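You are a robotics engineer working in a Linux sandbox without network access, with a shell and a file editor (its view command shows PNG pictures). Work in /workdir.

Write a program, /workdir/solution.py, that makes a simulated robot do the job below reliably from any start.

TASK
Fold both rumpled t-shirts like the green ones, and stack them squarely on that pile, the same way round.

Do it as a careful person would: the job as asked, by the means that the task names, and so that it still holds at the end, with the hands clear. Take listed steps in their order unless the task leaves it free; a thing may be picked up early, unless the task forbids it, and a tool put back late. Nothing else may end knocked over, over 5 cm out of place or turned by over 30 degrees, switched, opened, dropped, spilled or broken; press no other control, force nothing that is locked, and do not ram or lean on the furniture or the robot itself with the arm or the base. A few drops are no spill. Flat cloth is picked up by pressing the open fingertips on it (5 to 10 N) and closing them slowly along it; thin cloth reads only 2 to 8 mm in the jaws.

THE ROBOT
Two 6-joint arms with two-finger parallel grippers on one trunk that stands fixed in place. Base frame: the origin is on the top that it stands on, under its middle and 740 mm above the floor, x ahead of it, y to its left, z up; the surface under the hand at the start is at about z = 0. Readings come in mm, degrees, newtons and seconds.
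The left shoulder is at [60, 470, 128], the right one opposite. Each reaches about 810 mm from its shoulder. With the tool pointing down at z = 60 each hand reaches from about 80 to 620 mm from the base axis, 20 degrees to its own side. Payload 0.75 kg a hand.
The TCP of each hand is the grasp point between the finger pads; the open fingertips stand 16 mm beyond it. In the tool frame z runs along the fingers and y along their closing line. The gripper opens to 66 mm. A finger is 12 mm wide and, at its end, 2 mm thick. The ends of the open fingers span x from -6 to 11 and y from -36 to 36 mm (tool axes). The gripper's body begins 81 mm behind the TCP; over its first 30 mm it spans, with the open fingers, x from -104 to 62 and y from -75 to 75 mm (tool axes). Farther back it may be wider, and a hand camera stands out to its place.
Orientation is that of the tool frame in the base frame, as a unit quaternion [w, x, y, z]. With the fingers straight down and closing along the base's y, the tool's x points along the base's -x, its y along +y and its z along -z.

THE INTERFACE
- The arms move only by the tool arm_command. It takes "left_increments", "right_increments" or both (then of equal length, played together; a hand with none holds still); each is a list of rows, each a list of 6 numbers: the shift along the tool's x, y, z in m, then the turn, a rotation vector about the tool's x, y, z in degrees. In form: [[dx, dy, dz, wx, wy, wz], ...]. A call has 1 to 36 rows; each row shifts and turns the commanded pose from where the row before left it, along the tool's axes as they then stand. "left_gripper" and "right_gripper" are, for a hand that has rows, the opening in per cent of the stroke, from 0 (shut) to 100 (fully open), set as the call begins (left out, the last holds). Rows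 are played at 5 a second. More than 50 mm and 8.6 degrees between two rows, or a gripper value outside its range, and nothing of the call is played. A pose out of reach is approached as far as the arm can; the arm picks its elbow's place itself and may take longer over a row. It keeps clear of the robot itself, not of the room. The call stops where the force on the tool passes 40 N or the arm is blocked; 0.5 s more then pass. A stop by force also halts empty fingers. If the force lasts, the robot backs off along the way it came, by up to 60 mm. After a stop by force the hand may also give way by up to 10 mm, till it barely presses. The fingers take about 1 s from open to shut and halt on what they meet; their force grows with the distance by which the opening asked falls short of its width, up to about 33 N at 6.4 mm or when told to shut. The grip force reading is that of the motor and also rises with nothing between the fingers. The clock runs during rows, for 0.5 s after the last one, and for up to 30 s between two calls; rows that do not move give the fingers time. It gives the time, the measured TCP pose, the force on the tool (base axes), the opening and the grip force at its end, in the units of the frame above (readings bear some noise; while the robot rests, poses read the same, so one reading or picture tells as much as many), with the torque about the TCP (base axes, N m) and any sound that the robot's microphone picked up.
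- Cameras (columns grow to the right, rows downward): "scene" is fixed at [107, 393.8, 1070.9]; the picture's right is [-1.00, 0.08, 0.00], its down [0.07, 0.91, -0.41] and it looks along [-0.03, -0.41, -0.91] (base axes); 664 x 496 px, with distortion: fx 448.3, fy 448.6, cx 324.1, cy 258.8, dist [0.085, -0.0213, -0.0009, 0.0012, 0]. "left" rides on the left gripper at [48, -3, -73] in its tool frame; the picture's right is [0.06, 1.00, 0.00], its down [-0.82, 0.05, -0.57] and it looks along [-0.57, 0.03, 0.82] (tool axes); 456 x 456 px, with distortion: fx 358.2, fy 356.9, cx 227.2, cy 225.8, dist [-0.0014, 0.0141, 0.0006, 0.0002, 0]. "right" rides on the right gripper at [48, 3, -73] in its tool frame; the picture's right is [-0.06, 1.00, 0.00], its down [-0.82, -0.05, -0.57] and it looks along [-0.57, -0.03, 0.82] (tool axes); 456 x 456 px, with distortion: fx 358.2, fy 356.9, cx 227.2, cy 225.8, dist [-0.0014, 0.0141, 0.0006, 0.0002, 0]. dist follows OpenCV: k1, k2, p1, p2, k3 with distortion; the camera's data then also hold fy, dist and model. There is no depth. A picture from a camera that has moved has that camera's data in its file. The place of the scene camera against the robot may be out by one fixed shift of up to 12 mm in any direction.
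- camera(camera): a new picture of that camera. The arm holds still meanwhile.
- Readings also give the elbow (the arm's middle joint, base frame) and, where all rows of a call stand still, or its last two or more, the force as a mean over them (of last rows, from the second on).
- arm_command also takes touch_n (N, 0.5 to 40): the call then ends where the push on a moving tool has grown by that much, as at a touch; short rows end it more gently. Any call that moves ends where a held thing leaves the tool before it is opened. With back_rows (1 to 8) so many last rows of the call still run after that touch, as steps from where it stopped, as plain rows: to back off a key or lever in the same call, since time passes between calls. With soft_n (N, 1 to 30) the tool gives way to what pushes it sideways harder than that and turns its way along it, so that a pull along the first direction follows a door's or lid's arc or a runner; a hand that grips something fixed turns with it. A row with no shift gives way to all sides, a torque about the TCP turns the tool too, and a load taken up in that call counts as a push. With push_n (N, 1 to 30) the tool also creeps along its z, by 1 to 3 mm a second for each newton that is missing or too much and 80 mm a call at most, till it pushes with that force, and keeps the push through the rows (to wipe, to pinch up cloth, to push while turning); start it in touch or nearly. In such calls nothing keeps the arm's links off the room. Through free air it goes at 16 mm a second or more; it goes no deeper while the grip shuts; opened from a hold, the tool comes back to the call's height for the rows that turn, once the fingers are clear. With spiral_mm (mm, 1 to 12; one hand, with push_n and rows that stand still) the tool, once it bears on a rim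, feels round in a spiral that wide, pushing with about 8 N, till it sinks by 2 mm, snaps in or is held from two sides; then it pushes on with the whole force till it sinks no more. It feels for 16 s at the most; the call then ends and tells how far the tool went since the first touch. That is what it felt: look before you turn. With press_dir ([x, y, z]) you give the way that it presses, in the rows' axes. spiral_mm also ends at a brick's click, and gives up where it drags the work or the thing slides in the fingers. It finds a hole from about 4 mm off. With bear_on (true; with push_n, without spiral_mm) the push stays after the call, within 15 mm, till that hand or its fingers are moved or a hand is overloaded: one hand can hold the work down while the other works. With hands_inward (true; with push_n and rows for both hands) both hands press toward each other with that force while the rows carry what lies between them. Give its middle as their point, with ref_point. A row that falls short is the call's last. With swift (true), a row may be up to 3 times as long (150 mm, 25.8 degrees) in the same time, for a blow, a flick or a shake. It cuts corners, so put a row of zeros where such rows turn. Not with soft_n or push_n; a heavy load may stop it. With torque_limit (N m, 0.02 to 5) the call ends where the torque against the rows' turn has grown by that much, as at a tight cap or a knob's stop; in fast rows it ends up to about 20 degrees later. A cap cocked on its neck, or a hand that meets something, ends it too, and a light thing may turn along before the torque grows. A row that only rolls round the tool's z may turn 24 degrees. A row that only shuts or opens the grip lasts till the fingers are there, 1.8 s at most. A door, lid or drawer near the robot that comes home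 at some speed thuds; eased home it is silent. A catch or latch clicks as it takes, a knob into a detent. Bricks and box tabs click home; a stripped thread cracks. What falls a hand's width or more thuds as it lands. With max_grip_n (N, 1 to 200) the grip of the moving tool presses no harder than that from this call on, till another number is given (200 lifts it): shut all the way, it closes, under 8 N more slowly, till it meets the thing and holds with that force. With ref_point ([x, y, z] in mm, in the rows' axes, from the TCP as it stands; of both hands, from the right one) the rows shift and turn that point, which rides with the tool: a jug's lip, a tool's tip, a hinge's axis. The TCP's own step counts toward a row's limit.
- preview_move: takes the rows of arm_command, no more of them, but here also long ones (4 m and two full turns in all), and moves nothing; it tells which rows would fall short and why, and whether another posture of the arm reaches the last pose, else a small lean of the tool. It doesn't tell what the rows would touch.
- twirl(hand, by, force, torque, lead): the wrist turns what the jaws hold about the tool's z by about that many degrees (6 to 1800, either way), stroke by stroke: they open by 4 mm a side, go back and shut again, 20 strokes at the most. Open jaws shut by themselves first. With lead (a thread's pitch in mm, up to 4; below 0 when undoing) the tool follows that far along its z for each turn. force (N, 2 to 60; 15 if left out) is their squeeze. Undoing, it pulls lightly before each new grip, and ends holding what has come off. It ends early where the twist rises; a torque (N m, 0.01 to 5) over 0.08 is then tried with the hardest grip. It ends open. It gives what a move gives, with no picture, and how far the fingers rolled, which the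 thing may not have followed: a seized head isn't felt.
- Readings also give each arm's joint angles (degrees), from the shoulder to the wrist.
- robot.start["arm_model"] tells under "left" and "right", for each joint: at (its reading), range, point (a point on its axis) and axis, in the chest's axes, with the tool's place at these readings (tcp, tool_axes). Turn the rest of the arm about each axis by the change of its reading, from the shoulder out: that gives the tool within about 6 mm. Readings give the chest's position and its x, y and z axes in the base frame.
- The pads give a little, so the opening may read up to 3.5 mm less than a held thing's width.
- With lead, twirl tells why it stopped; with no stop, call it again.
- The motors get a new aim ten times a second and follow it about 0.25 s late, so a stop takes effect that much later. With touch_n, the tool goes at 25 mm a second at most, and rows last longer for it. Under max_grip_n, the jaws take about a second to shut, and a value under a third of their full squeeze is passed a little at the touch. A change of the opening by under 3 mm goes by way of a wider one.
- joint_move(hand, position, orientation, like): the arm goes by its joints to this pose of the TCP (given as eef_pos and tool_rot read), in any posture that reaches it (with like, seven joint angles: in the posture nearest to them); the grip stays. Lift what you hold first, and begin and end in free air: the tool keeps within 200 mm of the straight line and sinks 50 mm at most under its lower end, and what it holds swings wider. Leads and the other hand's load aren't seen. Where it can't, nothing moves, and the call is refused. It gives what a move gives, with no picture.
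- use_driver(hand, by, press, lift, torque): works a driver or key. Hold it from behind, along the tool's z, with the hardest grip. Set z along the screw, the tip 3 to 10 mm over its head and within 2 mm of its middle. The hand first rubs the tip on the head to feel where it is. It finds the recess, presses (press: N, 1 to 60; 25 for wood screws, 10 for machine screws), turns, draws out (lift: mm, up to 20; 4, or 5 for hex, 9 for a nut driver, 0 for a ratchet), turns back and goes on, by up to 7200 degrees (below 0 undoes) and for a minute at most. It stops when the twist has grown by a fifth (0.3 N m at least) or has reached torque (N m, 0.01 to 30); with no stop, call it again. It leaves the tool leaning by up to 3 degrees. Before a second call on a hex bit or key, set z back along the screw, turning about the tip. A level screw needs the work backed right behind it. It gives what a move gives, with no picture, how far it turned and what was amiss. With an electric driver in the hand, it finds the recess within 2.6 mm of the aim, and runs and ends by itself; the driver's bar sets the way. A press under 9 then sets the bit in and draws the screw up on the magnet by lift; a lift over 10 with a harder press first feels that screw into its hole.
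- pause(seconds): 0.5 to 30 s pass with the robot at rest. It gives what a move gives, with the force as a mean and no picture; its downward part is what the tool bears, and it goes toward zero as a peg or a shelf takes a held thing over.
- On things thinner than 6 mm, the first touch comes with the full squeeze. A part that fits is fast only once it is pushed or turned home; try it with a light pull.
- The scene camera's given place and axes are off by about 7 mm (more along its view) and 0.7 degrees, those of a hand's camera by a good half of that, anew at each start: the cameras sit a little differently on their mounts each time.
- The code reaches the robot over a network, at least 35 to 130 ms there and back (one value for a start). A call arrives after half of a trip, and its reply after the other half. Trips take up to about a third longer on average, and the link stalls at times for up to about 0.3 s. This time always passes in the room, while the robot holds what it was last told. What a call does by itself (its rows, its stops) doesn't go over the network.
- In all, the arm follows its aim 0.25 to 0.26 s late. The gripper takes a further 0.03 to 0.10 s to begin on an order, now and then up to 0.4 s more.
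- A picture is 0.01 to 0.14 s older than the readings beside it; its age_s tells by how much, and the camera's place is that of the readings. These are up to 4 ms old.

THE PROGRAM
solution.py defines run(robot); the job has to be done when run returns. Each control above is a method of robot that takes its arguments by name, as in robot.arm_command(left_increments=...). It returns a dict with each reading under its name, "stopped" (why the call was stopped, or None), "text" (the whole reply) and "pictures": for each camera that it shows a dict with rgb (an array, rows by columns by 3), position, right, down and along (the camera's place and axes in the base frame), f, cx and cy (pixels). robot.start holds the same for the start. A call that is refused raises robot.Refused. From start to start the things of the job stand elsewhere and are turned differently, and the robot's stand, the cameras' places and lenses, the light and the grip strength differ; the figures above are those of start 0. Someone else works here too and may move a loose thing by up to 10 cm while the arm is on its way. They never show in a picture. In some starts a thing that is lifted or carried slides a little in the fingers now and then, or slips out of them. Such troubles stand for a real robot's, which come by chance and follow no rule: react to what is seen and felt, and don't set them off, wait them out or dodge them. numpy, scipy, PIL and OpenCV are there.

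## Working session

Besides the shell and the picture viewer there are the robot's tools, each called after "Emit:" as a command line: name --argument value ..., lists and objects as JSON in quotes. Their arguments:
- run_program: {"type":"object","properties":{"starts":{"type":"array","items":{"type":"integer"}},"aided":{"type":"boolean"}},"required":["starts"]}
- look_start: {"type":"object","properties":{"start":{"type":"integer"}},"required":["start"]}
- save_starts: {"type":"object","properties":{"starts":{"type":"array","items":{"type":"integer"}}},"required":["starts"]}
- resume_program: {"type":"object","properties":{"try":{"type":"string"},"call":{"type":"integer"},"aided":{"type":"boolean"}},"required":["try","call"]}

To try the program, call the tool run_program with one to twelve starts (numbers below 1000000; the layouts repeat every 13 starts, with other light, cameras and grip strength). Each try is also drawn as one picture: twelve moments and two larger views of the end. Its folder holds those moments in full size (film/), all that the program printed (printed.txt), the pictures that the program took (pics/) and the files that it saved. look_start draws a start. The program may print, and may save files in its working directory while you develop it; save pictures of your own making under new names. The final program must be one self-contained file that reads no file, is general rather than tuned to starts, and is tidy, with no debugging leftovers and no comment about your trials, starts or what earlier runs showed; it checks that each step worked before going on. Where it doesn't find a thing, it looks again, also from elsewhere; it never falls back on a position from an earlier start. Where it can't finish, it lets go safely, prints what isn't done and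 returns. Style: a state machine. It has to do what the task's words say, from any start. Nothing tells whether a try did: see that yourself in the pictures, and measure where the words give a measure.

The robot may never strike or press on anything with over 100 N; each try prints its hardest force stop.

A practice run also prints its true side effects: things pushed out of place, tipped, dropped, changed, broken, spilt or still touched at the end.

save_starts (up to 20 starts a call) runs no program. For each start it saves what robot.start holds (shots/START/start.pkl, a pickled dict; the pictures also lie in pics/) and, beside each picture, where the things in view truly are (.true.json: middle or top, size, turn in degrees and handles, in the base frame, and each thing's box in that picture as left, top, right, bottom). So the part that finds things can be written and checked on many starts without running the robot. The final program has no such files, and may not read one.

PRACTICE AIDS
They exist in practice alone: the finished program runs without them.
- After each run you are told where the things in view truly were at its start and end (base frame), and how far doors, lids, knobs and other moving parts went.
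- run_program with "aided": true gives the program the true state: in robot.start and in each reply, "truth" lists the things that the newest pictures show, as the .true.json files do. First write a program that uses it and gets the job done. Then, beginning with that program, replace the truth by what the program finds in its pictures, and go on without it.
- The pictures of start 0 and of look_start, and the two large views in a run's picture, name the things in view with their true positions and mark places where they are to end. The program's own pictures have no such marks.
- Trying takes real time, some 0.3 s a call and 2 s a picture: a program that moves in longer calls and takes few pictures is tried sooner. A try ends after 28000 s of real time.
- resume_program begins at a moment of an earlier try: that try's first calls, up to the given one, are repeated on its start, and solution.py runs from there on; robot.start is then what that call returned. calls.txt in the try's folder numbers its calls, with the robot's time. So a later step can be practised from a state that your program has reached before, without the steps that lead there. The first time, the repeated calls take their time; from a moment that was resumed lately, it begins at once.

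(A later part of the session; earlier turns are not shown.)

```bash
cd /workdir; cat src/d_shape.py
```

```text
# ---------------------------------------------------------------- the shape of a t-shirt
# The pattern has x from the hem to the neck and y to the side, in mm.

HEM, ARMPIT, CUFF_LOW, CUFF_TOP = (0, 144), (232, 144), (226, 188), (306, 230)
SHOULDER, NECK, NAPE, CHEST = (349, 126), (385, 50), (373, 0), (268, 0)
PRINT_RADIUS = 40.0
HALF_PATTERN = np.array([HEM, ARMPIT, CUFF_LOW, CUFF_TOP, SHOULDER, NECK], float)
PATTERN = np.vstack([HALF_PATTERN, NAPE, HALF_PATTERN[::-1] * [1, -1]])
COARSE = 3


def both_sides(point):
    return np.array([point, point], float) * [[1, 1], [1, -1]]


def evenly(polygon, step):
    closed = np.vstack([polygon, polygon[:1]])
    along = np.r_[0, np.cumsum(np.linalg.norm(np.diff(closed, axis=0), axis=1))]
    at = np.linspace(0, along[-1], int(along[-1] / step), endpoint=False)
    return np.c_[np.interp(at, along, closed[:, 0]), np.interp(at, along, closed[:, 1])]


def filled(polygons, shape=MAP_XY.shape[:2], corner=MAP_CORNER, cell=CELL):
    mask = np.zeros(shape, np.uint8)
    for polygon in polygons:
        cv2.fillPoly(mask, [np.round((polygon - corner)[:, ::-1] / cell * 16).astype(np.int32)], 1, shift=4)
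    return mask > 0


class Lie:
    """How a shirt lies: the pattern, doubled over along one line.

    The values are the line's middle and heading on the table, the same in the pattern,
    and the share of its extent that the cloth keeps on either side of the line and along it.
    """

    RIM = evenly(PATTERN, 12.0)

    def __init__(self, values, score=0.0):
        self.values, self.score = np.array(values, float), score

    def from_line(self, points):
        return turned(np.asarray(points) - self.values[3:5], -self.values[5])

    def on_table(self, local):
        depth = np.abs(local[..., 1]) * np.where(local[..., 1] > 0, *self.values[6:8])
        kept = 1 - (1 - self.values[8]) * np.exp(-depth / 200)
        return self.values[:2] + turned(np.stack([local[..., 0] * kept, depth], axis=-1), self.values[2])

    def place(self, points):
        return self.on_table(self.from_line(points))

    def parts(self):
        local = self.from_line(self.RIM)
        return [self.on_table(local[side]) for side in (local[:, 1] > 0, local[:, 1] <= 0) if side.sum() > 2]


def climb(score, values, steps):
    """Raises the score by changing one value at a time."""
    best = score(values)
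    for scale in (1.0, 0.5, 0.25):
        for _ in range(6):
            before = best
            for step in np.vstack([np.diag(steps), -np.diag(steps)]) * scale:
                trial = score(values + step)
                if trial > best:
                    values, best = values + step, trial
            if best < before + 0.001:
                break
    return values, best


def find_lies(sight):
    """The ways of lying that explain the outline and the print best, the best first."""
    line = outline(sight.cloth)
    low, high = cell_of(line.min(axis=0) - 160), cell_of(line.max(axis=0) + 160)
    window = (slice(low[0], high[0], COARSE), slice(low[1], high[1], COARSE))
    cloth = sight.cloth[window]
    # Tips of cloth and notches between them tell the most.
    share = ndimage.gaussian_filter(cloth.astype(float), 25 / (COARSE * CELL))
    gain = np.where(cloth, 1 + 12 * (1 - share) ** 3, -(0.8 + 12 * share ** 3) * np.where(sight.free[window], 1, 0.3))
    gain /= gain[cloth].sum()
    printed = MAP_XY[sight.printed][::8]
    usual = np.array([0.93, 0.93, 0.88])

    def score(values):
        lie = Lie(values)
        total = gain[filled(lie.parts(), cloth.shape, MAP_XY[low[0], low[1]], COARSE * CELL)].sum()
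        if len(printed):
            beyond = np.linalg.norm(printed - lie.place(CHEST), axis=1) - PRINT_RADIUS
            total -= min(0.2, np.mean(np.maximum(beyond, 0) ** 2) / 110.0 ** 2)
        return total - 0.5 * np.sum((values[6:] - usual) ** 2) - 2 * np.sum(np.maximum(values[6:] - 1, 0))

    hull = cv2.approxPolyDP(cv2.convexHull(line.astype(np.float32)), 20, True)[:, 0]
    guesses = []
    for a, b in sorted(zip(hull, np.roll(hull, -1, axis=0)), key=lambda edge: -norm(edge[1] - edge[0]))[:2]:
        for angle in range(0, 181, 10):
            local = turned(Lie.RIM, -angle)
            options = []
            for level in np.arange(local[:, 1].min() + 3, local[:, 1].max() + 10, 20.0):
                cut = local[np.abs(local[:, 1] - level) < 16, 0]
                middle = turned([(cut.min() + cut.max()) / 2, level], angle)
                options.append(np.r_[(a + b) / 2, heading(b - a), middle, angle, usual])
            guesses.append(max(options, key=score))
    steps = [14, 14, 4, 14, 14, 5, 0.07, 0.07, 0.05]
    lies = [Lie(*climb(score, values, steps)) for values in sorted(guesses, key=score, reverse=True)[:24]]
    return sorted(lies, key=lambda lie: -lie.score)


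class Frame:
    """Axes on the table."""

    def __init__(self, origin, angle):
        self.origin, self.angle = np.asarray(origin, float), wrap(angle)
        self.ahead, self.aside = towards(angle), towards(angle + 90)

    def place(self, points):
        return self.origin + turned(points, self.angle)

    def local(self, points):
        return turned(np.asarray(points) - self.origin, -self.angle)


def fit_open(sight):
    """The frame in which the pattern lies best on the cloth, and the share by which the two overlap."""
    cloth = sight.cloth
    beyond = CELL * (ndimage.distance_transform_edt(~cloth) - ndimage.distance_transform_edt(cloth))
    weights = np.where(np.abs(Lie.RIM[:, 1]) > HEM[1] + 5, 0.3, 1.0)

    def misfit(values):
        cells = (Frame(values[:2], values[2]).place(Lie.RIM * values[3:]) - MAP_CORNER) / CELL
        return np.r_[weights * ndimage.map_coordinates(beyond, cells.T, order=1, mode="nearest"), 100 * (values[3:] - 1)]

    fits = []
    for angle in range(0, 360, 45):
        start = np.r_[MAP_XY[cloth].mean(axis=0) - 0.52 * NECK[0] * towards(angle), angle, 1, 1]
        values = optimize.least_squares(misfit, start, loss="soft_l1", f_scale=8, x_scale=[1, 1, 0.3, 0.005, 0.005],
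                                        bounds=([-np.inf] * 3 + [0.85, 0.85], [np.inf] * 3 + [1.1, 1.1])).x
        frame = Frame(values[:2], values[2])
        pattern = filled([frame.place(PATTERN)])
        fits.append((frame, area(pattern & cloth) / area(pattern | cloth)))
    return max(fits, key=lambda fit: fit[1])


def side_frame(sight, frame, side):
    """The frame of an open shirt, made exact by the seam on one side and the hem next to it."""
    def edge(middle, size):
        line = frame.local(outline(sight.cloth))
        part = line[np.all(np.abs(line - middle) < size, axis=1)]
        if len(part) < 10:
            raise Setback("the shirt does not lie where it was spread")
        return part

    along_seam = (115, side * 200), (85, 140)
    frame = Frame(frame.origin, frame.angle + np.degrees(np.polyfit(*edge(*along_seam).T, 1)[0]))
    seam = np.median(edge(*along_seam)[:, 1])
    hem = np.median(edge((-20, seam - side * 45), (100, 30))[:, 0])
    return Frame(frame.place((hem, seam - side * HEM[1])), frame.angle)


class Block:
    """The rectangle that a folded shirt fills, with its length along about the given heading."""

    def __init__(self, mask, angle):
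        line = outline(mask)

        def beyond(values):
            return np.max(np.abs(Frame(values[:2], values[2]).local(line)) - values[3:] / 2, axis=1)

        angle += wrap(cv2.minAreaRect(line.astype(np.float32))[2] - angle, 90.0)
        start = np.r_[MAP_XY[mask].mean(axis=0), angle, np.ptp(turned(line, -angle), axis=0) - 10]
        values = optimize.least_squares(beyond, start, loss="soft_l1", f_scale=3).x
        self.frame = Frame(values[:2], values[2])
        self.size = values[3:] + CELL
        self.sticks_out = float(beyond(values).max())
        self.full = area(mask & filled([self.corners()])) / np.prod(self.size)

    def corners(self):
        return self.frame.place(np.array([[1, 1], [-1, 1], [-1, -1], [1, -1]]) * self.size / 2)


def reach(points, axis, at, sign=1):
    """How far the points go along one axis, toward this sign, where they cross the given value on the other."""
    if not len(points):
        raise Setback("there is no cloth where it should be")
    off = np.abs(points[:, 1 - axis] - at)
    return sign * float(np.max(sign * points[off < off.min() + 4, axis]))


class Pile:
    """The folded green shirts and what has been laid on them, in the readings of the hand next to them.

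    Block is their outline in that hand's view from above, and offset is what that view is out by.
    """

    SHIRT_HEIGHT = 27.0

    def __init__(self, hand, block, offset, top):
        self.hand, self.block, self.offset, self.top = hand, block, offset, top
        self.top_colour, self.top_block = GREEN, block

    def frame(self):
        return Frame(self.block.frame.origin + self.offset, self.block.frame.angle)

    def corners(self):
        return self.block.corners() + self.offset

    def distance(self, points):
        beyond = np.c_[np.abs(self.frame().local(points[:, :2])) - self.block.size / 2, points[:, 2] - self.top - 10]
        return np.linalg.norm(np.maximum(beyond, 0), axis=1)

    def follow(self, top_block):
        """Takes the whole pile to have moved as its top shirt has."""
        old, new, frame = self.top_block.frame, top_block.frame, self.block.frame
        turn = wrap(new.angle - old.angle)
        if (norm(new.origin - old.origin) > 10 or abs(turn) > 4) and norm(top_block.size - self.top_block.size) < 15:
            self.top_block = top_block
            self.block.frame = Frame(new.place(old.local(frame.origin)), frame.angle + turn)

    def add(self, colour, block):
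        self.top_colour, self.top_block = colour, block
        self.top += self.SHIRT_HEIGHT
```

```bash
cd /workdir; cat src/e_hands.py; cat src/dbg.py; cat tools/mk.sh tools/ed.py
```

```text
# ---------------------------------------------------------------- handling cloth

TRAVEL_HEIGHT = 125.0
PINCH_GAP, PINCH_PUSH = 34.0, 6.0


class Grip:
    """Where the open jaws come down, and the heading along which they close.

    With slant, the finger toward that heading stands higher. With follow at 1, that finger keeps its place as they close.
    """

    def __init__(self, centre, closing, gap=PINCH_GAP, slant=0.0, follow=0.0):
        self.centre, self.closing, self.gap, self.slant = np.asarray(centre, float), closing, gap, slant
        ahead, self.raised = gap / 2 * towards(slant)
        self.shift = follow * ahead * towards(closing)
        self.held = self.centre + ahead * towards(closing)


def edge_grip(edge, inward, bite, gap=PINCH_GAP, slant=0.0, follow=0.0):
    """A grip with one finger outside an edge and the other that far inside it."""
    return Grip(edge + (bite - gap / 2 * towards(slant)[0]) * inward, heading(inward), gap, slant, follow)


def arc(start, end, height):
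    """Way points that turn held cloth over like a page, from one pose to another."""
    return [start + (end - start) * share + [0, 0, height * lift, 0, 0, 0]
            for share, lift in ((0.1, 0.65), (0.45, 1), (0.8, 0.7), (1, 0.15), (1, 0))]


class Hands:
    """Looks for cloth, pinches it up, carries it and lets it go. Places are on the map unless they are poses."""

    def __init__(self, robot):
        self.arms = Arms(robot)
        self.eyes = Eyes(robot, self.arms)
        self.offset = {h: np.zeros(2) for h in HANDS}
        self.floor = {h: 0.0 for h in HANDS}
        self.tried = []

    # -------- looking

    def rest(self, hand, watched, choice=0):
        """A pose beside the work in which the arm does not hide the watched places from the scene camera."""
        arms, camera = self.arms, self.eyes.scene_camera
        rays = np.c_[watched, np.zeros(len(watched))] - camera
        rays /= np.linalg.norm(rays, axis=1)[:, None]
        ranked = []
        for inward in (0, -20, 25, 50, 70):
            bearing = -SIDE[hand] * inward
            p = pose(arms.shoulder[hand][:2] + 320 * towards(bearing), 260 if inward < 0 else 200, bearing)
            if p[1] < 500:
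                balls = arms.balls(hand, p)
                gaps = np.linalg.norm(np.cross((balls[:, :3] - camera)[:, None], rays), axis=2) - balls[:, 3:]
                ranked.append((np.mean(gaps.min(axis=0) < 15) + abs(inward) / 1000, p))
        return sorted(ranked, key=lambda r: r[0])[choice % len(ranked)][1]

    def travel(self, ways, **options):
        """Takes empty hands up from the table and through their way points."""
        arms = self.arms
        arms.move({h: [arms.at_height(h, max(TRAVEL_HEIGHT, arms.aim[h][2])), *way] for h, way in ways.items()},
                  swing=True, speed=400, swift=True, **options)

    def park(self, watched, hands=HANDS, choice=0):
        ways = {h: [self.rest(h, watched, choice)] for h in hands}
        ways = {h: way for h, way in ways.items() if norm(way[0] - self.arms.aim[h]) > 1}
        if ways:
            self.travel(ways, wait=1)
            for h in ways:
                log('   resync', h, self.arms.lag(h))
                self.arms.resync(h)

    def view_from(self, hand, p):
        self.travel({hand: [p]}, wait=2, jaws={hand: STROKE})
        return self.eyes.view(hand)

    def view_of(self, xy):
        """The view of a place on the table by the nearer hand's camera."""
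        arms = self.arms
        hand = arms.nearest_hand(xy)
        bearing, radius = arms.bearing(hand, xy), np.clip(arms.radius(hand, xy) - 110, 220, 450)
        return self.view_from(hand, pose(arms.shoulder[hand][:2] + radius * towards(bearing), 270.0, bearing))

    def scene_views(self, watched):
        for choice in range(4):
            self.park(watched, choice=choice)
            yield self.eyes.view("scene")

    def hand_views(self):
        for hand, inward in itertools.product(HANDS, (85, 55, 25, 0)):
            yield self.view_of(self.arms.shoulder[hand][:2] + 380 * towards(-SIDE[hand] * inward))

    def look(self, colour, watched, z):
        """The cloth as the scene camera sees it with the arms out of the way; the hands' cameras add what it misses."""
        off_scene = self.eyes.off_scene
        best, hidden = None, 0.9
        for tries, view in enumerate(self.scene_views(watched)):
            sight = view.sight(colour, z).main_part()
            if sight.hidden_share(off_scene) < hidden:
                best, hidden = sight, sight.hidden_share(off_scene)
            log('look', area(sight.cloth), sight.hidden_share(off_scene))
            if hidden < 0.12 + 0.06 * tries:
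                break
        if best is None:
            best = max((view.sight(colour, z).main_part() for view in self.hand_views()), key=lambda s: area(s.cloth))
            if area(best.cloth) < 8000:
                raise Setback("a shirt is not to be seen")
            return best
        cut_off = MAP_XY[best.cloth & off_scene]
        if len(cut_off) > 40:
            spot = cut_off.mean(axis=0)
            near = self.view_of(spot).sight(colour, z)
            shift, agreement = match(near, best, spot, np.zeros(2), 50.0, 130.0)
            log('patched', spot, shift, agreement)
            best = best.patched(off_scene, near, shift).main_part()
        return best

    def locate(self, hand, sight, colour, z):
        """Finds, with the hand's camera, how far its readings lie from the map here."""
        tips = self.arms.tips(hand)[:2]
        guess, doubt = self.eyes.offset(hand, tips)
        offset, agreement = match(self.eyes.view(hand).sight(colour, z), sight, tips, guess, doubt + 6)
        log('match', hand, tips, 'guess', guess, 'got', offset, agreement)
        if agreement > 0.88 and norm(offset - guess) < 3 * doubt + 15:
            self.eyes.learn(hand, tips, offset, 5.0)
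            return offset
        return guess

    # -------- taking hold

    def holds(self, hand):
        return self.arms.jaws[hand] == 0 and 0.8 < self.arms.opening(hand) < 25

    def held_at(self, hand):
        return self.arms.tips(hand)[:2] - self.offset[hand]

    def postures(self, grips, care, level=0.0, **limits):
        """The poses for these grips, and their cost."""
        arms = self.arms
        return arms.best_postures({h: arms.postures(h, self.eyes.for_arm(h, g.centre), level, g.closing, care, g.slant, **limits)
                                   for h, g in grips.items()})

    def press(self, ways, push, **options):
        """A move in which the hands also creep along their fingers till they push with this force."""
        arms = self.arms
        arms.move(ways, push_n=push, **options)
        for h in ways:
            fingers = arms.axes(h)[:, 2]
            crept = np.r_[fingers * (fingers @ (arms.tips(h) - arms.sent[h][:3]) + 1.5), 0, 0, 0]
            arms.sent[h], arms.aim[h] = arms.sent[h] + crept, arms.aim[h] + crept

    def touch_down(self, grips, sight, colour, care=1.0, level=0.0, thickness=4.0, hover=32.0, push=PINCH_PUSH, **limits):
        """Sets the open fingertips on the cloth at each grip, led by the hands' cameras."""
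        arms = self.arms
        self.tried += [grip.centre for grip in grips.values()]
        poses, _ = self.postures(grips, care, level, **limits)
        if not poses:
            raise Setback("the hands cannot get at the cloth")
        log('pinch', {h: np.round(p).tolist() for h, p in poses.items()}, arms.clearance(poses))
        ways = {}
        for h, p in poses.items():
            heights = level + hover + grips[h].raised + np.array([45, 15, 0])
            ways[h] = [pose(p, z, *p[3:]) for z in (max(TRAVEL_HEIGHT, heights[0]), *heights)]
        self.travel(ways, jaws={h: g.gap for h, g in grips.items()})
        if self.eyes.view("scene").sight(colour, level + thickness).has_moved_since(sight):
            raise Missed("the shirt has been moved")
        for h, grip in grips.items():
            self.offset[h] = self.locate(h, sight, colour, level + thickness)
            step = grip.centre - self.held_at(h)
            low = level + max(thickness - grip.raised, grip.raised) + 8
            ways[h] = [arms.shifted(h, step, down) + np.r_[0, 0, 0, arms.lag(h)[3:]] for down in (-5, low - arms.tips(h)[2])]
        arms.move(ways, speed=120)
        misses = {h: g.centre - self.held_at(h) for h, g in grips.items()}
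        self.press({h: arms.shifted(h, np.clip(miss, -6, 6)) for h, miss in misses.items()}, push, wait=3 + int(thickness / 4))
        too_light = {h: arms.aim[h] for h in grips if arms.push(h) < 0.6 * push}
        if too_light and thickness < 20:
            self.press(too_light, push, wait=2)
        for h in grips: log('contact', h, 'miss', grips[h].centre - self.held_at(h), 'z', arms.tips(h)[2] - grips[h].raised, 'F', arms.push(h))
        if P.get('peek'): peek(self, *grips)

    def pinch(self, grips, sight, colour, rock=0.0, **how):
        """Presses the open fingertips on the cloth at each grip and closes them along it."""
        arms = self.arms
        self.touch_down(grips, sight, colour, **how)
        ease = {h: np.clip((arms.push(h) - 15) / 3, -1.5, 3) for h in grips}
        arms.move({h: arms.shifted(h, g.shift, ease[h], rock * towards(g.closing)) for h, g in grips.items()},
                  speed=30, wait=3, jaws={h: 0.0 for h in grips})
        for h in grips:
            self.floor[h] = arms.tips(h)[2]
            log('pinched', h, 'miss', grips[h].held - self.held_at(h), arms.tips(h)[2], arms.opening(h))
        if P.get('peek'): peek(self, *grips)
        if not all(self.holds(h) for h in grips):
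            self.let_go({h: -2 * g.shift for h, g in grips.items()})
            raise Missed("a hand caught no cloth")

    # -------- carrying and letting go

    def carry(self, ways, holding=None, **options):
        """A move after which the hands must still hold their cloth."""
        self.arms.move(ways, **options)
        for hand in ways if holding is None else holding:
            if not self.holds(hand):
                raise Setback(f"the cloth slipped from the {hand} hand")

    def trace(self, ways, holding=None, **options):
        """Goes through the way points one by one, each time making up for the lag of the soft joints."""
        arms = self.arms
        for points in zip(*ways.values()):
            lags = {h: arms.lag(h) if arms.tips(h)[2] > self.floor[h] + 3 else pose((0, 0), 10, 0) for h in ways}
            self.carry({h: p + lags[h] for h, p in zip(ways, points)}, holding, **options)
            log('   traced', {h: (p - arms.measured(h)).round().astype(int).tolist() for h, p in zip(ways, points)})
            if P.get('peek', 0) > 1: peek(self, 'scene')

    def let_go(self, wipes, gap=22.0):
        """Opens the jaws and draws each hand off low in its direction, which brushes the pinched edge flat."""
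        arms = self.arms
        ways = {h: [arms.measured(h) + np.r_[share * wipe, 0, 0, 0, 0] for share in (0.5, 1)] for h, wipe in wipes.items()}
        arms.stay(wipes, jaws={h: gap for h in wipes})
        if any(wipe.any() for wipe in wipes.values()):
            self.trace(ways, [], speed=120)
        arms.move({h: arms.shifted(h, 0.2 * wipe, 75) for h, wipe in wipes.items()})

    def set_down(self, place):
        """Lowers what the hands still hold onto the table near this place, and opens them."""
        arms = self.arms
        holding = [h for h in HANDS if self.holds(h)]
        if any(arms.tips(h)[2] > 50 for h in holding):
            self.park([place], [h for h in HANDS if h not in holding])
            step = place - np.mean([arms.aim[h][:2] for h in holding], axis=0)
            step -= np.clip(step, -60, 60)
            rise = max(0.0, 320 - arms.aim[holding[0]][2]) if norm(step) > 120 else 0.0
            arms.move({h: [arms.shifted(h, 0.1 * step, 0.7 * rise), arms.shifted(h, step, rise),
                           arms.shifted(h, step, 50 - arms.aim[h][2]) * [1, 1, 1, 1, 0.4, 0]] for h in holding})
        self.let_go({h: np.zeros(2) for h in HANDS}, gap=45.0)

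import os, time, pickle, json
START = int(os.getcwd().split('start')[-1].split('_')[0]) if 'start' in os.getcwd() else -1
_T0 = time.time()
def log(*a):
    with open('log.txt', 'a') as f:
        print(f'[{time.time()-_T0:5.0f}]', *[np.round(x, 1).tolist() if isinstance(x, np.ndarray) else (round(float(x), 2) if isinstance(x, (float, np.floating)) else x) for x in a], file=f)
class Spy:
    def __init__(s, r):
        s._r = r; s.start = r.start; s.Refused = r.Refused; s.n = 0; s.truth = r.start.get('truth'); s.last = r.start
        os.makedirs('rec', exist_ok=True)
        pickle.dump(r.start, open('rec/000_start.pkl', 'wb'))
    def th(s, name):
        for t in s.truth or []:
            if t['name'].startswith(name): return t
    def __getattr__(s, name):
        def f(**kw):
            r = getattr(s._r, name)(**kw); s.n += 1; s.last = {**s.last, **r}
            if r.get('truth'): s.truth = r['truth']
            if name == 'camera':
                pickle.dump(s.last, open(f"rec/{s.n:03d}_{kw['camera']}.pkl", 'wb'))
                log(f"   #{s.n} pic {kw['camera']}")
            else:
                o = {k: v for k, v in kw.items() if 'incr' not in k}
                for h in HANDS:
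                    if h + '_increments' in kw:
                        log(f"   #{s.n} t={r['clock']:.1f} {h[0]} n={len(kw[h+'_increments'])} p={r[h+'_eef_pos']} F={r[h+'_contact_force']} o={r[h+'_opening']} ff={r[h+'_finger_force']}", ' '.join(f'{k}={v if not isinstance(v,float) else round(v)}' for k, v in o.items()), ('STOP ' + r['stopped'][:110]) if r['stopped'] else '')
                ex = [l for l in r['text'].split('\n') if not l.startswith(('left_', 'right_', 'chest', 'clock', 'left joints', 'right joints', 'stopped'))]
                if ex: log('      text:', ' | '.join(ex)[:300])
            return r
        return f
def guard(f):
    def g(robot):
        import traceback
        try: f(robot)
        except Exception: log('CRASH', traceback.format_exc()); print('CRASH', traceback.format_exc()[-200:])
    return g

P = {}
RESUME = None
class _Pk(pickle.Pickler):
    def persistent_id(s, o):
        if isinstance(o, Spy): return 'robot'
        if isinstance(o, type) and globals().get(o.__name__) is o and o.__name__ != 'Rotation': return o.__name__
def dump(job, state):
    import gzip
    with gzip.open(f'rec/state_{job.robot.n:03d}.gz', 'wb', 1) as f: _Pk(f, 4).dump((job, state.__name__, job.robot.n))
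def restore(robot, path):
    import gzip
    class U(pickle.Unpickler):
        def persistent_load(s, k): return robot if k == 'robot' else globals()[k]
    job, name, robot.n = U(gzip.open(path, 'rb')).load()
    robot.last = {**job.arms.reading, **robot.last}
    return job, getattr(job, P.get('state', name))
def peek(job, *cams):
    for c in cams or ('scene', 'left', 'right'): job.eyes.robot.camera(camera=c)
_move = Arms.move
def _logged(s, ways, **k):
    r = _move(s, ways, **k)
    with open('lags.txt', 'a') as f:
        for h in ways: print(json.dumps([s.robot.n, h, s.sent[h].round(2).tolist(), s.measured(h).round(2).tolist(), list(s.reading[h + '_joint angles']), 'push_n' in k]), file=f)
    return r
Arms.move = _logged
cd /workdir; cat src/a_head.py src/b_arms.py src/c_vision.py src/d_shape.py src/dbg.py src/e_hands.py src/f_job.py > solution.py; echo "$1" >> solution.py; echo 'run=guard(run)' >> solution.py
def sub(path, a, b):
    path='/workdir/src/'+path; s=open(path).read(); assert s.count(a)==1,(path,a,s.count(a)); open(path,'w').write(s.replace(a,b))
def between(path, a, b, new):
    path='/workdir/src/'+path; s=open(path).read(); i=s.index(a); j=s.index(b,i) if b else len(s); open(path,'w').write(s[:i]+new+s[j:])
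```

```bash
cd /workdir; head -c 28000 src/f_job.py
```

```text
# ---------------------------------------------------------------- the job
# The shirts are laid out and folded on the free table between the trunk, the pile and the table's front edge.

MIDDLE = -58.0
NEAR_LIMIT, FAR_LIMIT, BEYOND_EDGE = 116.0, 460.0, 545.0
WORK_AREA = np.array([[60, 190], [500, 190], [500, -330], [60, -330]], float)
HANGING_PLACE, STRIP_PLACE = np.array([290.0, -70.0]), np.array([228.0, -115.0])
BOARD_X, BOARD_HEADING, STRIP_HEADING = 222.0, 85.0, 15.0
MOST_LAYS, MOST_SETBACKS, MOST_REFOLDS = 24, 16, 2


class Shirt:
    def __init__(self, colour, cloth):
        self.colour = colour
        self.last_seen = MAP_XY[cloth][::97]
        self.frame = None
        self.sides_folded = self.lays = self.opened = self.spreads = self.refolds = self.pulls = 0


class Job:
    """The state machine: each state does one step and returns the next state."""

    def __init__(self, robot):
        self.robot = robot
        self.hands = Hands(robot)
        self.arms, self.eyes = self.hands.arms, self.hands.eyes
        self.waiting, self.stacked, self.faults = [], [], []
        self.shirt = self.sight = self.pile = self.pile_seen = None
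        self.setbacks = []

    # -------- looking

    def look(self, shirt, z=4.0):
        self.sight = self.hands.look(shirt.colour, shirt.last_seen, z)
        shirt.last_seen = MAP_XY[self.sight.cloth][::97]
        return self.sight

    def view_pile(self, colour, z):
        """A view from above of the pile, whose top has this colour."""
        hand = self.pile.hand if self.pile else self.arms.nearest_hand(self.pile_seen)
        for _ in range(3):
            view = self.hands.view_from(hand, self.arms.tipped(hand, self.pile_seen - [45.0, 0.0], 300.0, 0.0, (-15.0, 0.0)))
            cloth = view.sight(colour, z).main_part().cloth
            if area(cloth) < 2000:
                raise Setback("the top of the pile is not what it should be")
            centre = MAP_XY[cloth].mean(axis=0)
            if not 18 < norm(centre - self.pile_seen) < 140:
                break
            self.pile_seen = centre
        return view

    def survey(self):
        self.waiting = []
        for view in itertools.chain(self.hands.scene_views(evenly(WORK_AREA, 60.0)), self.hands.hand_views()):
            for colour in find_colours(view):
                if all(abs(wrap(heading(colour) - heading(s.colour))) > 25 for s in self.waiting):
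                    self.waiting.append(Shirt(colour, view.sight(colour, 20.0).main_part().cloth))
            green = view.sight(GREEN, 30.0).main_part().cloth
            if area(green) > 2000:
                self.pile_seen = MAP_XY[green].mean(axis=0)
            if len(self.waiting) >= 2 and self.pile_seen is not None:
                self.waiting = sorted(self.waiting[:2], key=lambda s: s.last_seen[:, 0].mean())
                return self.measure_pile
        raise Missed("the two shirts and the pile are not all to be seen")

    def measure_pile(self):
        """Sees the pile from above, feels its height, and places it exactly by a close look at its print."""
        arms, hand = self.arms, self.arms.nearest_hand(self.pile_seen)
        scene, above = self.eyes.view("scene"), self.view_pile(GREEN, 35.0)
        self.hands.travel({hand: [pose(self.pile_seen, 80.0, 0.0)]})
        for _ in range(8):
            top = arms.tips(hand)[2]
            self.hands.press({hand: arms.aim[hand]}, PINCH_PUSH, wait=5)
            if top - arms.tips(hand)[2] < 4:
                break
        top = arms.tips(hand)[2]
        chest = near = above.print_centre(GREEN, top)
        for _ in range(2):
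            if near is not None:
                arms.move({hand: [arms.at_height(hand, top + 50), pose(near - [25.0, 0.0], top + 50, 0.0)]})
                near = self.eyes.view(hand).print_centre(GREEN, top)
        if near is None:
            raise Missed("the print on the pile is not to be seen")
        on_map = scene.print_centre(GREEN, top)
        if on_map is not None and norm(near - on_map) < 45:
            self.eyes.learn(hand, near, near - on_map, 4.0)
        cloth = above.sight(GREEN, top - 12).main_part().cloth
        block = min((Block(cloth, angle) for angle in (0, 90, 180, 270)), key=lambda b: b.frame.local(chest)[0])
        self.pile = arms.obstacle = Pile(hand, block, near - chest, top)
        log('pile', self.pile.frame().origin, block.frame.angle, block.size, 'top', top, 'off', near - chest, 'near', near, 'map', on_map, block.frame.local(chest))
        return self.next_shirt

    def pile_on_map(self):
        return np.array([self.eyes.for_map(self.pile.hand, corner) for corner in self.pile.corners()])

    def next_shirt(self):
        if not self.waiting or len(self.stacked) >= LIMIT:
            return self.finish
        self.shirt = self.waiting.pop(0)
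        return self.make_room

    def make_room(self):
        """Draws a shirt that waits its turn out of the work area."""
        for shirt in self.waiting:
            sight = self.look(shirt, 15.0)
            intruding = MAP_XY[sight.cloth & filled([WORK_AREA])]
            if len(intruding) * CELL ** 2 > 600 and shirt.pulls < 3:
                centre = MAP_XY[sight.cloth].mean(axis=0)
                hand = self.arms.nearest_hand(centre)
                self.hands.pinch({hand: Grip(centre, 0.0, 55.0)}, sight, shirt.colour, care=0.0, thickness=25.0, hover=80.0)
                goal = np.array([360.0, np.clip(centre[1] + SIDE[hand] * (np.ptp(intruding[:, 1]) + 40), -510, 510)])
                way = [pose(goal + self.hands.offset[hand], z, self.arms.aim[hand][3]) for z in (55.0, 35.0)]
                self.hands.carry({hand: [self.arms.at_height(hand, 55.0), *way]})
                self.hands.let_go({hand: np.zeros(2)}, gap=55.0)
                shirt.last_seen = shirt.last_seen + goal - centre
                shirt.pulls += 1
                return self.make_room
        return self.assess

    # -------- spreading a shirt out

    def assess(self):
        """Sees how open the shirt lies, and picks the step that brings it nearer to lying flat and face down."""
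        shirt, sight = self.shirt, self.look(self.shirt)
        if shirt.lays >= MOST_LAYS:
            self.faults.append("a shirt would not lie flat")
            return self.finish
        if area(sight.cloth) < 0.42 * area(filled([PATTERN])) or area(sight.cloth & filled([self.pile_on_map()])) > 3000:
            return self.unfurl
        shirt.frame, overlap = fit_open(sight)
        local = shirt.frame.local(MAP_XY[sight.cloth])
        collar = min(reach(local, 0, side * NECK[1]) - reach(local, 0, side * SHOULDER[1]) for side in (1, -1))
        widths = [reach(local, 1, along) - reach(local, 1, along, -1) for along in (30, 120, 200)]
        lengths = [reach(local, 0, side * NECK[1]) - reach(local, 0, side * SHOULDER[1], -1) for side in (1, -1)]
        sleeves = [np.max(side * local[:, 1]) - HEM[1] for side in (1, -1)]
        log('open?', overlap, shirt.frame.origin, shirt.frame.angle, 'print', area(sight.printed), 'collar', collar, 'widths', np.array(widths), 'lengths', np.array(lengths), 'sleeves', np.array(sleeves))
        if overlap < 0.8 or collar < 15:
            return self.open_out
        if area(sight.printed) > 500 or abs(wrap(shirt.frame.angle - BOARD_HEADING)) > 15 or not shirt.spreads:
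            return self.spread
        if min(widths) < 2 * HEM[1] - 28 or min(lengths) < NECK[0] - 28:
            return self.spread if shirt.spreads < 3 else self.unfurl
        if min(sleeves) < 22 and shirt.spreads < 3:
            return self.spread
        shirt.sides_folded = shirt.spreads = 0
        return self.fold_side

    def fresh(self, xy):
        """Whether no grip has been tried at this place since the shirt was last laid down."""
        return all(norm(xy - tried) > 35 for tried in self.hands.tried)

    def take_by_tip(self):
        arms, hands = self.arms, self.hands
        options = []
        for tip, inward, share in corners_of(self.sight) + [(deepest(self.sight.cloth), towards(0), 1.0)]:
            hand = arms.nearest_hand(tip)
            grip = {hand: Grip(tip + 12 * inward, heading(inward) + 90, 44.0)}
            cramped = sum(max(0, by) for by in (240 - arms.radius(hand, tip), abs(tip[1]) - 530, 170 - norm(tip), 4 * (tip[0] - FAR_LIMIT)))
            options.append((share + hands.postures(grip, 0.2)[1] / 10000 + cramped / 200 - self.fresh(tip), hand, grip))
        _, hand, grip = min(options, key=lambda o: o[0])
        hands.pinch(grip, self.sight, self.shirt.colour, care=0.2, thickness=6.0, hover=55.0)
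        return hand

    def take_off_pile(self):
        hand, level = self.pile.hand, self.pile.top
        sight = self.look(self.shirt, level + 20)
        grip = {hand: Grip(deepest(sight.cloth & filled([self.pile_on_map()])), 0.0)}
        self.hands.pinch(grip, sight, self.shirt.colour, care=0.0, level=level, thickness=20.0, hover=80.0, push=4.0)
        self.hands.carry({hand: self.arms.at_height(hand, level + 380)})
        return hand

    def unfurl(self):
        """Hangs the shirt from a tip, takes what hung lowest with the other hand, and lays it out between both."""
        arms, hands, colour = self.arms, self.hands, self.shirt.colour
        self.shirt.opened = self.shirt.spreads = 0
        on_pile = area(self.sight.cloth & filled([self.pile_on_map()])) > 0.4 * area(self.sight.cloth)
        hand = self.take_off_pile() if on_pile else self.take_by_tip()
        for turn in range(3):
            other = OTHER[hand]
            self.trail(hand)
            sight = self.eyes.view("scene").sight(colour, 4.0).main_part()
            holder = self.eyes.for_map(hand, arms.tips(hand))
            tips = [c for c in corners_of(sight) if SIDE[hand] * (holder[1] - c[0][1]) > 100]
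            if not tips:
                raise Setback("the shirt's far tip is not to be seen")
            tip, inward, _ = max(tips, key=lambda c: norm(c[0] - holder))
            hands.pinch({other: Grip(tip + 14 * inward, heading(inward) + 90, 44.0)}, sight, colour, care=0.2)
            span = norm(arms.tips("left") - arms.tips("right"))
            log('span', span)
            if span > 385 - 60 * turn or turn == 2:
                break
            hands.let_go({hand: np.zeros(2)}, gap=55.0)
            hand = other
        turn = 90 - heading(arms.tips("left") - arms.tips("right"))
        self.lay({h: arms.aim[h][3] + turn for h in HANDS}, span - 10, 300.0, 175.0, MIDDLE + 25, {h: np.zeros(2) for h in HANDS})
        return self.assess

    def trail(self, hand):
        """Lifts the shirt clear of the table and draws it out along it, so that its lowest tip lies farthest off."""
        arms, other = self.arms, OTHER[hand]
        high, low = {"left": ((300, -160), (145, 220)), "right": ((200, 100), (335, -285))}[hand]
        twist = arms.aim[hand][3] - arms.bearing(hand, arms.aim[hand])
        away = self.hands.rest(other, evenly(WORK_AREA, 60.0))
        way = [arms.at_height(hand, max(260.0, arms.aim[hand][2])), pose(high, 500.0, arms.bearing(hand, high) + twist, 70.0)]
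        self.hands.carry({hand: way, other: [away, away]}, [hand], swing=True, speed=330, swift=True, wait=1)
        self.hands.carry({hand: pose(low, 120.0, arms.bearing(hand, low) + twist)})

    def laid_down(self, where):
        self.shirt.last_seen = evenly(where, 50.0)
        self.shirt.lays += 1
        self.hands.tried.clear()

    def lay(self, yaws, span, height, end, middle, wipes):
        """Stretches the shirt between the hands and draws it back over the table's edge, till they are at x = end."""
        arms, hands = self.arms, self.hands

        def abreast(x, y, z, width, lean=20.0):
            poses = {}
            for h in HANDS:
                xy = self.eyes.for_arm(h, (x, y + SIDE[h] * width / 2))
                poses[h] = pose(xy, z, np.clip(yaws[h], arms.bearing(h, xy) - 160, arms.bearing(h, xy) + 160), lean)
            return poses

        def through(*stations):
            return {h: [station[h] for station in stations] for h in HANDS}

        centre = (arms.aim["left"][:2] + arms.aim["right"][:2]) / 2
        hands.carry(through({h: arms.at_height(h, max(110.0, arms.aim[h][2])) for h in HANDS},
                            abreast(max(centre[0], 300.0), MIDDLE - 20, height, span - 25)))
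        hands.carry({h: arms.shifted(h, (0, SIDE[h] * 35)) for h in HANDS}, touch_n=7, speed=25)
        width = norm(self.eyes.for_map("left", arms.tips("left")) - self.eyes.for_map("right", arms.tips("right"))) - 4
        log('stretched', span, width)
        hands.carry(through(abreast(BEYOND_EDGE, MIDDLE, height - 50, width), abreast(BEYOND_EDGE - 10, MIDDLE, 110.0, width),
                            abreast(end + 60, middle, 35.0, width, 12.0), abreast(end, middle, 12.0, width, 12.0)))
        hands.let_go(wipes)
        self.laid_down(WORK_AREA)

    def best_hold(self, points):
        """For two points of the edge, each with the direction into the cloth: the cost, the grips and the points by hand."""
        choices = []
        for pair in (points, points[::-1]):
            grips = {h: Grip(xy + 16 * inward, heading(inward) + 90) for h, (xy, inward) in zip(HANDS, pair)}
            turn = wrap(heading(pair[0][0] - pair[1][0]) - 90)
            choices.append((self.hands.postures(grips, 0.7)[1] + 0.5 * turn ** 2, grips, pair))
        return min(choices, key=lambda c: c[0])

    def hold_and_lay(self, grips, pair, inward_heading, span, height, end):
        self.hands.pinch(grips, self.sight, self.shirt.colour, care=0.7)
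        line = self.arms.tips("left")[:2] - self.arms.tips("right")[:2]
        yaws = {}
        for h, (_, inward) in zip(HANDS, pair):
            relative = wrap(heading(inward) - heading(-SIDE[h] * line))
            wanted = -SIDE[h] * 90 + np.sign(relative) * (90 - inward_heading)
            yaws[h] = self.arms.aim[h][3] + wrap(wanted - heading(inward))
        self.lay(yaws, span, height, end, MIDDLE, {h: -22 * towards(-SIDE[h] * inward_heading) for h in HANDS})

    def open_out(self):
        """Lays a doubled shirt out again, by its hem if both corners show, or else by what brings them to light."""
        lie = find_lies(self.sight)[0]
        corners = [c for c in corners_of(self.sight) if self.fresh(c[0])]
        self.shirt.opened += 1

        def showing(point):
            near = [c for c in corners if norm(c[0] - lie.place(point)) < 50]
            return min(near, key=lambda c: norm(c[0] - lie.place(point)) + 150 * c[2])[:2] if near else None

        hems, cuffs = [showing(p) for p in both_sides(HEM)], [showing(p) for p in both_sides(CUFF_TOP)]
        log('lie', lie.score, 'hems', [h and h[0].tolist() for h in hems], [h and h[0].tolist() for h in cuffs])
        holds = [(hems, 45, 2 * HEM[1] - 45, 410.0, NEAR_LIMIT), (cuffs, 70, 2 * CUFF_TOP[1] - 70, 340.0, 150.0),
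                 ([hems[0], cuffs[0]], 45, 270.0, 400.0, 130.0), ([hems[1], cuffs[1]], 45, 270.0, 400.0, 130.0)]
        for points, *how in holds if lie.score > 0.65 and self.shirt.opened <= 4 else ():
            if all(points) and norm(points[0][0] - points[1][0]) > 110:
                cost, *hold = self.best_hold(points)
                if cost < 8000:
                    self.hold_and_lay(*hold, *how)
                    return self.assess
        return self.unfurl

    def spread(self):
        """Takes the open shirt by its shoulders and drapes it, face down, along the table beside the pile."""
        arms, hands, frame = self.arms, self.hands, self.shirt.frame
        local = frame.local(MAP_XY[self.sight.cloth])
        face = -1 if area(self.sight.printed) > 500 else 1
        hold = np.clip(min(side * reach(local, 1, SHOULDER[0] - 24, side) for side in (1, -1)) - 14, 118, P.get('hold', 136))
        drop = np.interp(hold, (NECK[1], SHOULDER[1], CUFF_TOP[1]), (NECK[0], SHOULDER[0], CUFF_TOP[0])) - 27
        collar = min(self.pile_on_map()[:, 1].min() - 20, WORK_AREA[:, 1].max())
        board = Frame((max(BOARD_X, hold + 84), collar - NECK[0]), BOARD_HEADING)

        def stations(yaws, width, *rows):
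            ways = {h: [] for h in HANDS}
            for (centre, z, angle), h in itertools.product(rows, HANDS):
                xy = self.eyes.for_arm(h, centre + SIDE[h] * width / 2 * towards(angle))
                # Low down, a hand that reaches over the pile stands upright to keep off it.
                lean = np.interp(z, (60, 250), (0, 32)) if h == self.pile.hand and xy[0] > centre[0] else 27 + 5 * SIDE[h]
                ways[h].append(pose(xy, hands.floor[h] + z, yaws[h] + angle, lean))
            return ways

        def drape(yaws, angle):
            path = ((40, drop - 70), (drop - 55, 130), (drop - 14, 55), (drop, 10))
            return stations(yaws, 2 * hold - 4, *[(board.place((along, 0)), z, angle) for along, z in path])

        choices = []
        for side in (1, -1):
            asides = {h: side * SIDE[h] * hold for h in HANDS}
            grips = {h: edge_grip(frame.place((reach(local, 0, v), v)), -frame.ahead, 27.0, slant=3.0) for h, v in asides.items()}
            line, new_line = 90 + wrap(frame.angle + side * 90 - 90), board.angle + side * face * 90
            poses, cost = hands.postures(grips, 1.5)
            if poses and abs(line - 90) <= 110:
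                yaws = {h: p[3] - line - wrap(p[3] - line, 180.0) for h, p in poses.items()}
                if arms.can_follow(drape(yaws, new_line)):
                    choices.append((cost, grips, yaws, line, new_line))
        if not choices:
            return self.open_out
        _, grips, yaws, line, new_line = min(choices, key=lambda c: c[0])
        log('spread hold', hold, line, new_line, board.origin)
        hands.pinch(grips, self.sight, self.shirt.colour, care=1.5)
        hands.carry(stations(yaws, 2 * hold - 14, (frame.place((drop - 70, 0)), 130, line),
                             (HANGING_PLACE, drop + 60, (line + new_line) / 2), (board.place((60, -25)), drop + 50, new_line)))
        hands.trace(stations(yaws, 2 * hold - 4, (board.place((-30, -5)), drop + 25, new_line)), wait=2)
        hands.trace(drape(yaws, new_line), speed=200)
        hands.let_go({h: 32 * board.ahead for h in HANDS})
        self.laid_down(board.place(PATTERN))
        self.shirt.spreads += 1
        return self.assess

    # -------- folding

    def fold_side(self):
        """Takes a cuff and the corner of the hem below it, and turns that side over onto the back."""
        arms, hands, shirt = self.arms, self.hands, self.shirt
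        side = (-1, 1)[shirt.sides_folded]
        shirt.frame = frame = side_frame(self.look(shirt), shirt.frame, side)
        log('frame', frame.origin, frame.angle)
        local = frame.local(MAP_XY[self.sight.cloth])
        crease = self.pile.block.size[1] / 2 + 3
        if shirt.sides_folded:
            first_crease = [-reach(local, 1, along, -1) for along in (20, 110, 200, 290)]
            log('other side', np.array(first_crease))
            if max(abs(c - crease) for c in first_crease) > 35:
                raise Setback("the first side did not stay folded")
        inward = -side * frame.aside
        grips = {h: edge_grip(frame.place((along, reach(local, 1, along, side))), inward, 30.0, gap=36.0, slant=3.0, follow=1.2)
                 for h, along in zip(HANDS, (CUFF_TOP[0] - 18, 22.0))}
        hands.pinch(grips, self.sight, shirt.colour, care=2.0)
        ways = {}
        for h, grip in grips.items():
            at_cuff = h == "left"
            flap = side * frame.local(grip.held)[1] - crease - (0 if at_cuff else 4)
            height = hands.floor[h] + 15 + 5 * shirt.sides_folded * at_cuff
            end = arms.tipped(h, grip.held + 2 * flap * inward + hands.offset[h], height, arms.aim[h][3], arms.tilt(h) - 25 * inward)
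            ways[h] = arc(arms.measured(h), end, 0.62 * flap + 18)
        hands.trace(ways, speed=160)
        hands.let_go({h: 30 * inward for h in HANDS})
        shirt.sides_folded += 1
        return self.fold_side if shirt.sides_folded < 2 else self.swing_strip

    def find_strip(self):
        """The frame of the shirt if it lies as a straight strip, or else None."""
        strip = Block(self.look(self.shirt, 8.0).cloth, self.shirt.frame.angle)
        log('strip', strip.frame.origin, strip.frame.angle, strip.size, strip.sticks_out, strip.full, np.array([[reach(strip.frame.local(MAP_XY[self.sight.cloth]), 1, u, s) for u in (-160, -80, 0, 80, 140)] for s in (1, -1)]))
        sized = np.abs(strip.size - (NAPE[0], self.pile.block.size[1])).max() < 30
        return strip.frame if sized and strip.sticks_out < 30 and strip.full > 0.9 else None

    def swing_strip(self):
        """Slides the strip round under the open fingertips, to where both hands get at its shoulders."""
        arms, hands = self.arms, self.hands
        frame = self.find_strip()
        if frame is None:
            return self.assess
        spots = {h: (SIDE[h] * 135.0, 0.0) for h in HANDS}
        hands.touch_down({h: Grip(frame.place(spots[h]), frame.angle + 90, STROKE) for h in HANDS}, self.sight, self.shirt.colour,
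                         thickness=12.0, hover=45.0, push=3.0)
        turn = wrap(STRIP_HEADING - frame.angle)
        ways = {h: [] for h in HANDS}
        for share, h in itertools.product((0.1, 0.4, 0.7, 1), HANDS):
            goal = Frame(frame.origin + share * (STRIP_PLACE - frame.origin), frame.angle + share * turn)
            ways[h].append(arms.shifted(h, goal.place(1.04 * np.array(spots[h])) - frame.place(spots[h])) + [0, 0, 0, share * turn, 0, 0])
        hands.press(ways, 3.0, speed=80)
        arms.move({h: arms.shifted(h, z=70) for h in HANDS})
        self.shirt.frame = Frame(STRIP_PLACE, STRIP_HEADING)
        return self.fold_in_half

    def fold_in_half(self):
        """Takes the strip by its shoulders, draws it away from the trunk, and turns its upper half over onto the lower."""
        arms, hands = self.arms, self.hands
        frame = self.find_strip()
        if frame is None:
            return self.assess

        def hem_of(points):
            return np.median([reach(points, 0, aside, -1) for aside in (-50, 0, 50)])

        local = frame.local(MAP_XY[self.sight.cloth])
        hem, neck = hem_of(local), local[:, 0].max()
        grips = {}
        for h in HANDS:
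            aside = reach(local, 1, neck - 70, SIDE[h]) - SIDE[h] * 20
            grips[h] = edge_grip(frame.place((reach(local, 0, aside), aside)), -frame.ahead, 33.0, gap=42.0, slant=3.0, follow=1.0)
        hands.pinch(grips, self.sight, self.shirt.colour, care=3.0, thickness=8.0, push=5.0, twists=(-130, 130))
        start = {h: arms.measured(h) for h in HANDS}
        hands.carry({h: [arms.shifted(h, along * frame.ahead - 2 * SIDE[h] * frame.aside, up) for along, up in ((25, 35), (125, 115))]
                     for h in HANDS}, speed=150)
        towed = self.eyes.view("scene").sight(self.shirt.colour, 8.0).cloth & morph(self.sight.cloth, cv2.MORPH_DILATE, 40)
        local = frame.local(MAP_XY[towed])
        drawn = hem_of(local) - hem
        log('drawn', drawn)
        sides = [reach(local, 1, hem + drawn + 45, side) for side in (1, -1)]
        middle = np.mean(sides) if np.ptp(sides) > self.pile.block.size[1] - 30 else 0.0
        drawn = np.clip(drawn, 125, 185)
        overlap = np.clip(2 * self.pile.block.size[0] + 26 - (neck - hem), 14, 24)
        ways = {}
        for h, grip in grips.items():
            along, aside = frame.local(grip.held)
            end = frame.place((drawn + hem - overlap + neck - along, middle + aside - SIDE[h])) + hands.offset[h]
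            end = arms.tipped(h, end, hands.floor[h] + 20, arms.aim[h][3], arms.tilt(h) + 12 * frame.ahead)
            ways[h] = arc(start[h] + np.r_[drawn * frame.ahead, 0, 0, 0, 0], end, 115.0)[1:]
        log('half', hem, neck, overlap, 'drawn', drawn, middle, {h: frame.local(g.held).round().tolist() for h, g in grips.items()})
        hands.trace(ways, speed=170)
        hands.let_go({h: -40 * frame.ahead for h in HANDS})
        self.shirt.frame = Frame(frame.origin, frame.angle + 180)
        return self.stack

    # -------- stacking

    def flaw(self, packet, sight):
        """What keeps this folded shirt from being like those on the pile, or None."""
        if np.abs(packet.size - self.pile.block.size - 7).max() > 21:
            return "is not the size of the green ones"
        if packet.sticks_out > 14 or packet.full < 0.92:
            return "is not folded square"
        if area(sight.printed) < 2500 or abs(packet.frame.local(MAP_XY[sight.printed].mean(axis=0))[1]) > 22:
            return "does not show its front in the middle"
        return None

    def refold(self):
        """Whether the shirt may be folded once more."""
        self.shirt.refolds += 1
        return self.shirt.refolds <= MOST_REFOLDS

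    def stack(self):
        """Takes the folded shirt by both sides near its open end, and drapes it onto the pile from the far edge."""
        arms, hands, pile = self.arms, self.hands, self.pile
        top = self.view_pile(pile.top_colour, pile.top).sight(pile.top_colour, pile.top - 12).main_part()
        log('pile again', Block(top.cloth, pile.block.frame.angle).frame.origin - pile.top_block.frame.origin, Block(top.cloth, pile.block.frame.angle).size)
        pile.follow(Block(top.cloth, pile.block.frame.angle))
        packet = Block(self.look(self.shirt, 12.0).cloth, self.shirt.frame.angle)
        log('packet', packet.frame.origin, packet.frame.angle, packet.size, packet.sticks_out, packet.full, self.flaw(packet, self.sight))
        if self.flaw(packet, self.sight) and (self.refold() or packet.size.max() > 260):
            return self.unfurl
        frame, goal = packet.frame, pile.frame()
        local = frame.local(MAP_XY[self.sight.cloth])
        along = packet.size[0] / 2 - 48
        grips = {h: edge_grip(frame.place((along, reach(local, 1, along, -SIDE[h]))), SIDE[h] * frame.aside,
                              33.0, gap=45.0, slant=11.0, follow=0.7) for h in HANDS}
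        hands.pinch(grips, self.sight, self.shirt.colour, rock=12.0, care=10.0, thickness=12.0, hover=45.0, push=5.0, twists=(-70, 115))
        turn, drop = wrap(goal.angle - frame.angle), along + packet.size[0] / 2
        start, tilts = dict(arms.aim), {h: arms.tilt(h) for h in HANDS}

        def stations(*rows):
            ways = {h: [] for h in HANDS}
            for (back, up), h in itertools.product(rows, HANDS):
                place = goal.place(frame.local(grips[h].held) - (back * drop, 0))
                p = arms.tipped(h, place + hands.offset[h] - hands.offset[pile.hand], pile.top + 18 + up * drop,
                                start[h][3] + turn, turned(tilts[h], turn))
                # At full stretch the far arm cannot tip its hand sideways.
                ways[h].append(p if h == pile.hand else pose(p, *p[2:5]))
            return ways

        hands.carry({h: [arms.shifted(h, -0.1 * drop * frame.ahead, 0.5 * drop),
                         arms.shifted(h, -0.6 * drop * frame.ahead, pile.top + drop + 65)] for h in HANDS}, speed=150)
        hands.trace(stations((0.35, 1.35)), speed=170)
        if P.get('peek'): peek(self, 'scene')
        hands.trace(stations((0.75, 1.15)), speed=120, wait=1)
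        hands.trace(stations((0.62, 0.7), (0.3, 0.45), (0.05, 0.2), (0, 0.05), (0, 0)), speed=120)
        if P.get('peek'): peek(self, 'scene')
        hands.let_go({h: -35 * SIDE[h] * goal.aside for h in HANDS}, gap=26.0)
        self.laid_down(self.pile_on_map())
        return self.check_stack

    def check_stack(self):
        pile, colour = self.pile, self.shirt.colour
        self.hands.park(self.shirt.last_seen, [OTHER[pile.hand]])
        height = pile.top + pile.SHIRT_HEIGHT
        sight = self.view_pile(colour, height).sight(colour, height - 12).main_part()
        block = Block(sight.c
```

```bash
cd /workdir; tail -c +28001 src/f_job.py
```

```text
loth, pile.block.frame.angle)
        flaw = self.flaw(block, sight)
        if np.abs(turned(block.corners() - pile.block.corners(), -pile.block.frame.angle)).max() > 26:
            flaw = "does not lie squarely on the pile"
        log('stacked', pile.block.frame.local(block.frame.origin), wrap(block.frame.angle - pile.block.frame.angle), block.size, block.sticks_out, block.full, flaw)
        if flaw and self.refold():
            return self.assess
        if flaw:
            self.faults.append(f"a stacked shirt {flaw}")
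        pile.add(colour, block)
        self.stacked.append(self.shirt)
        return self.next_shirt

    # -------- setbacks and the end

    def after_setback(self, state, why):
        log('SETBACK', repr(why))
        self.setbacks.append((state, why))
        return self.recover if len(self.setbacks) <= MOST_SETBACKS + 2 else None

    def recover(self):
        """Puts down what the hands hold, and goes back to the step that can mend things."""
        state, why = next(s for s in reversed(self.setbacks) if s[0] != self.recover)
        if P.get('peeks'): peek(self, 'scene')
        self.hands.set_down(HANGING_PLACE)
        if len(self.setbacks) >= MOST_SETBACKS or state == self.finish:
            self.faults.append(str(why))
            return self.finish
        if state in (self.survey, self.measure_pile):
            return self.survey
        if state == self.make_room:
            return state
        checks_first = state in (self.swing_strip, self.fold_in_half, self.stack)
        may_repeat = checks_first or (state == self.fold_side and isinstance(why, Missed))
        return state if may_repeat and [s for s, _ in self.setbacks[-4:]].count(state) < 4 else self.assess

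    def finish(self):
        self.hands.park(evenly(self.pile_on_map() if self.pile else WORK_AREA, 30.0))
        if P.get('peeks'): peek(self, 'scene')
        return None

    def report(self):
        if len(self.stacked) < 2:
            print(f"Not done: only {len(self.stacked)} of the 2 shirts folded and stacked.")
        for fault in self.faults:
            print(f"Not done: {fault}.")


def run(robot):
    robot = Spy(robot)
    if RESUME:
        job, state = RESUME(robot) if callable(RESUME) else restore(robot, RESUME)
    else:
        job = Job(robot)
        state = job.survey
    while state:
        log('STATE', state.__name__)
        dump(job, state)
        P['peek'] = P.get('peeks', {}).get(state.__name__, 0)
        try:
            state = state()
        except (Setback, robot.Refused) as why:
            state = job.after_setback(state, why)
        if (robot.last['clock'] > MAXCLOCK or state and state.__name__ in P.get('stop', ())) and state and state not in (job.finish, job.recover, job.check_stack):
            state = job.finish
    job.report()
```

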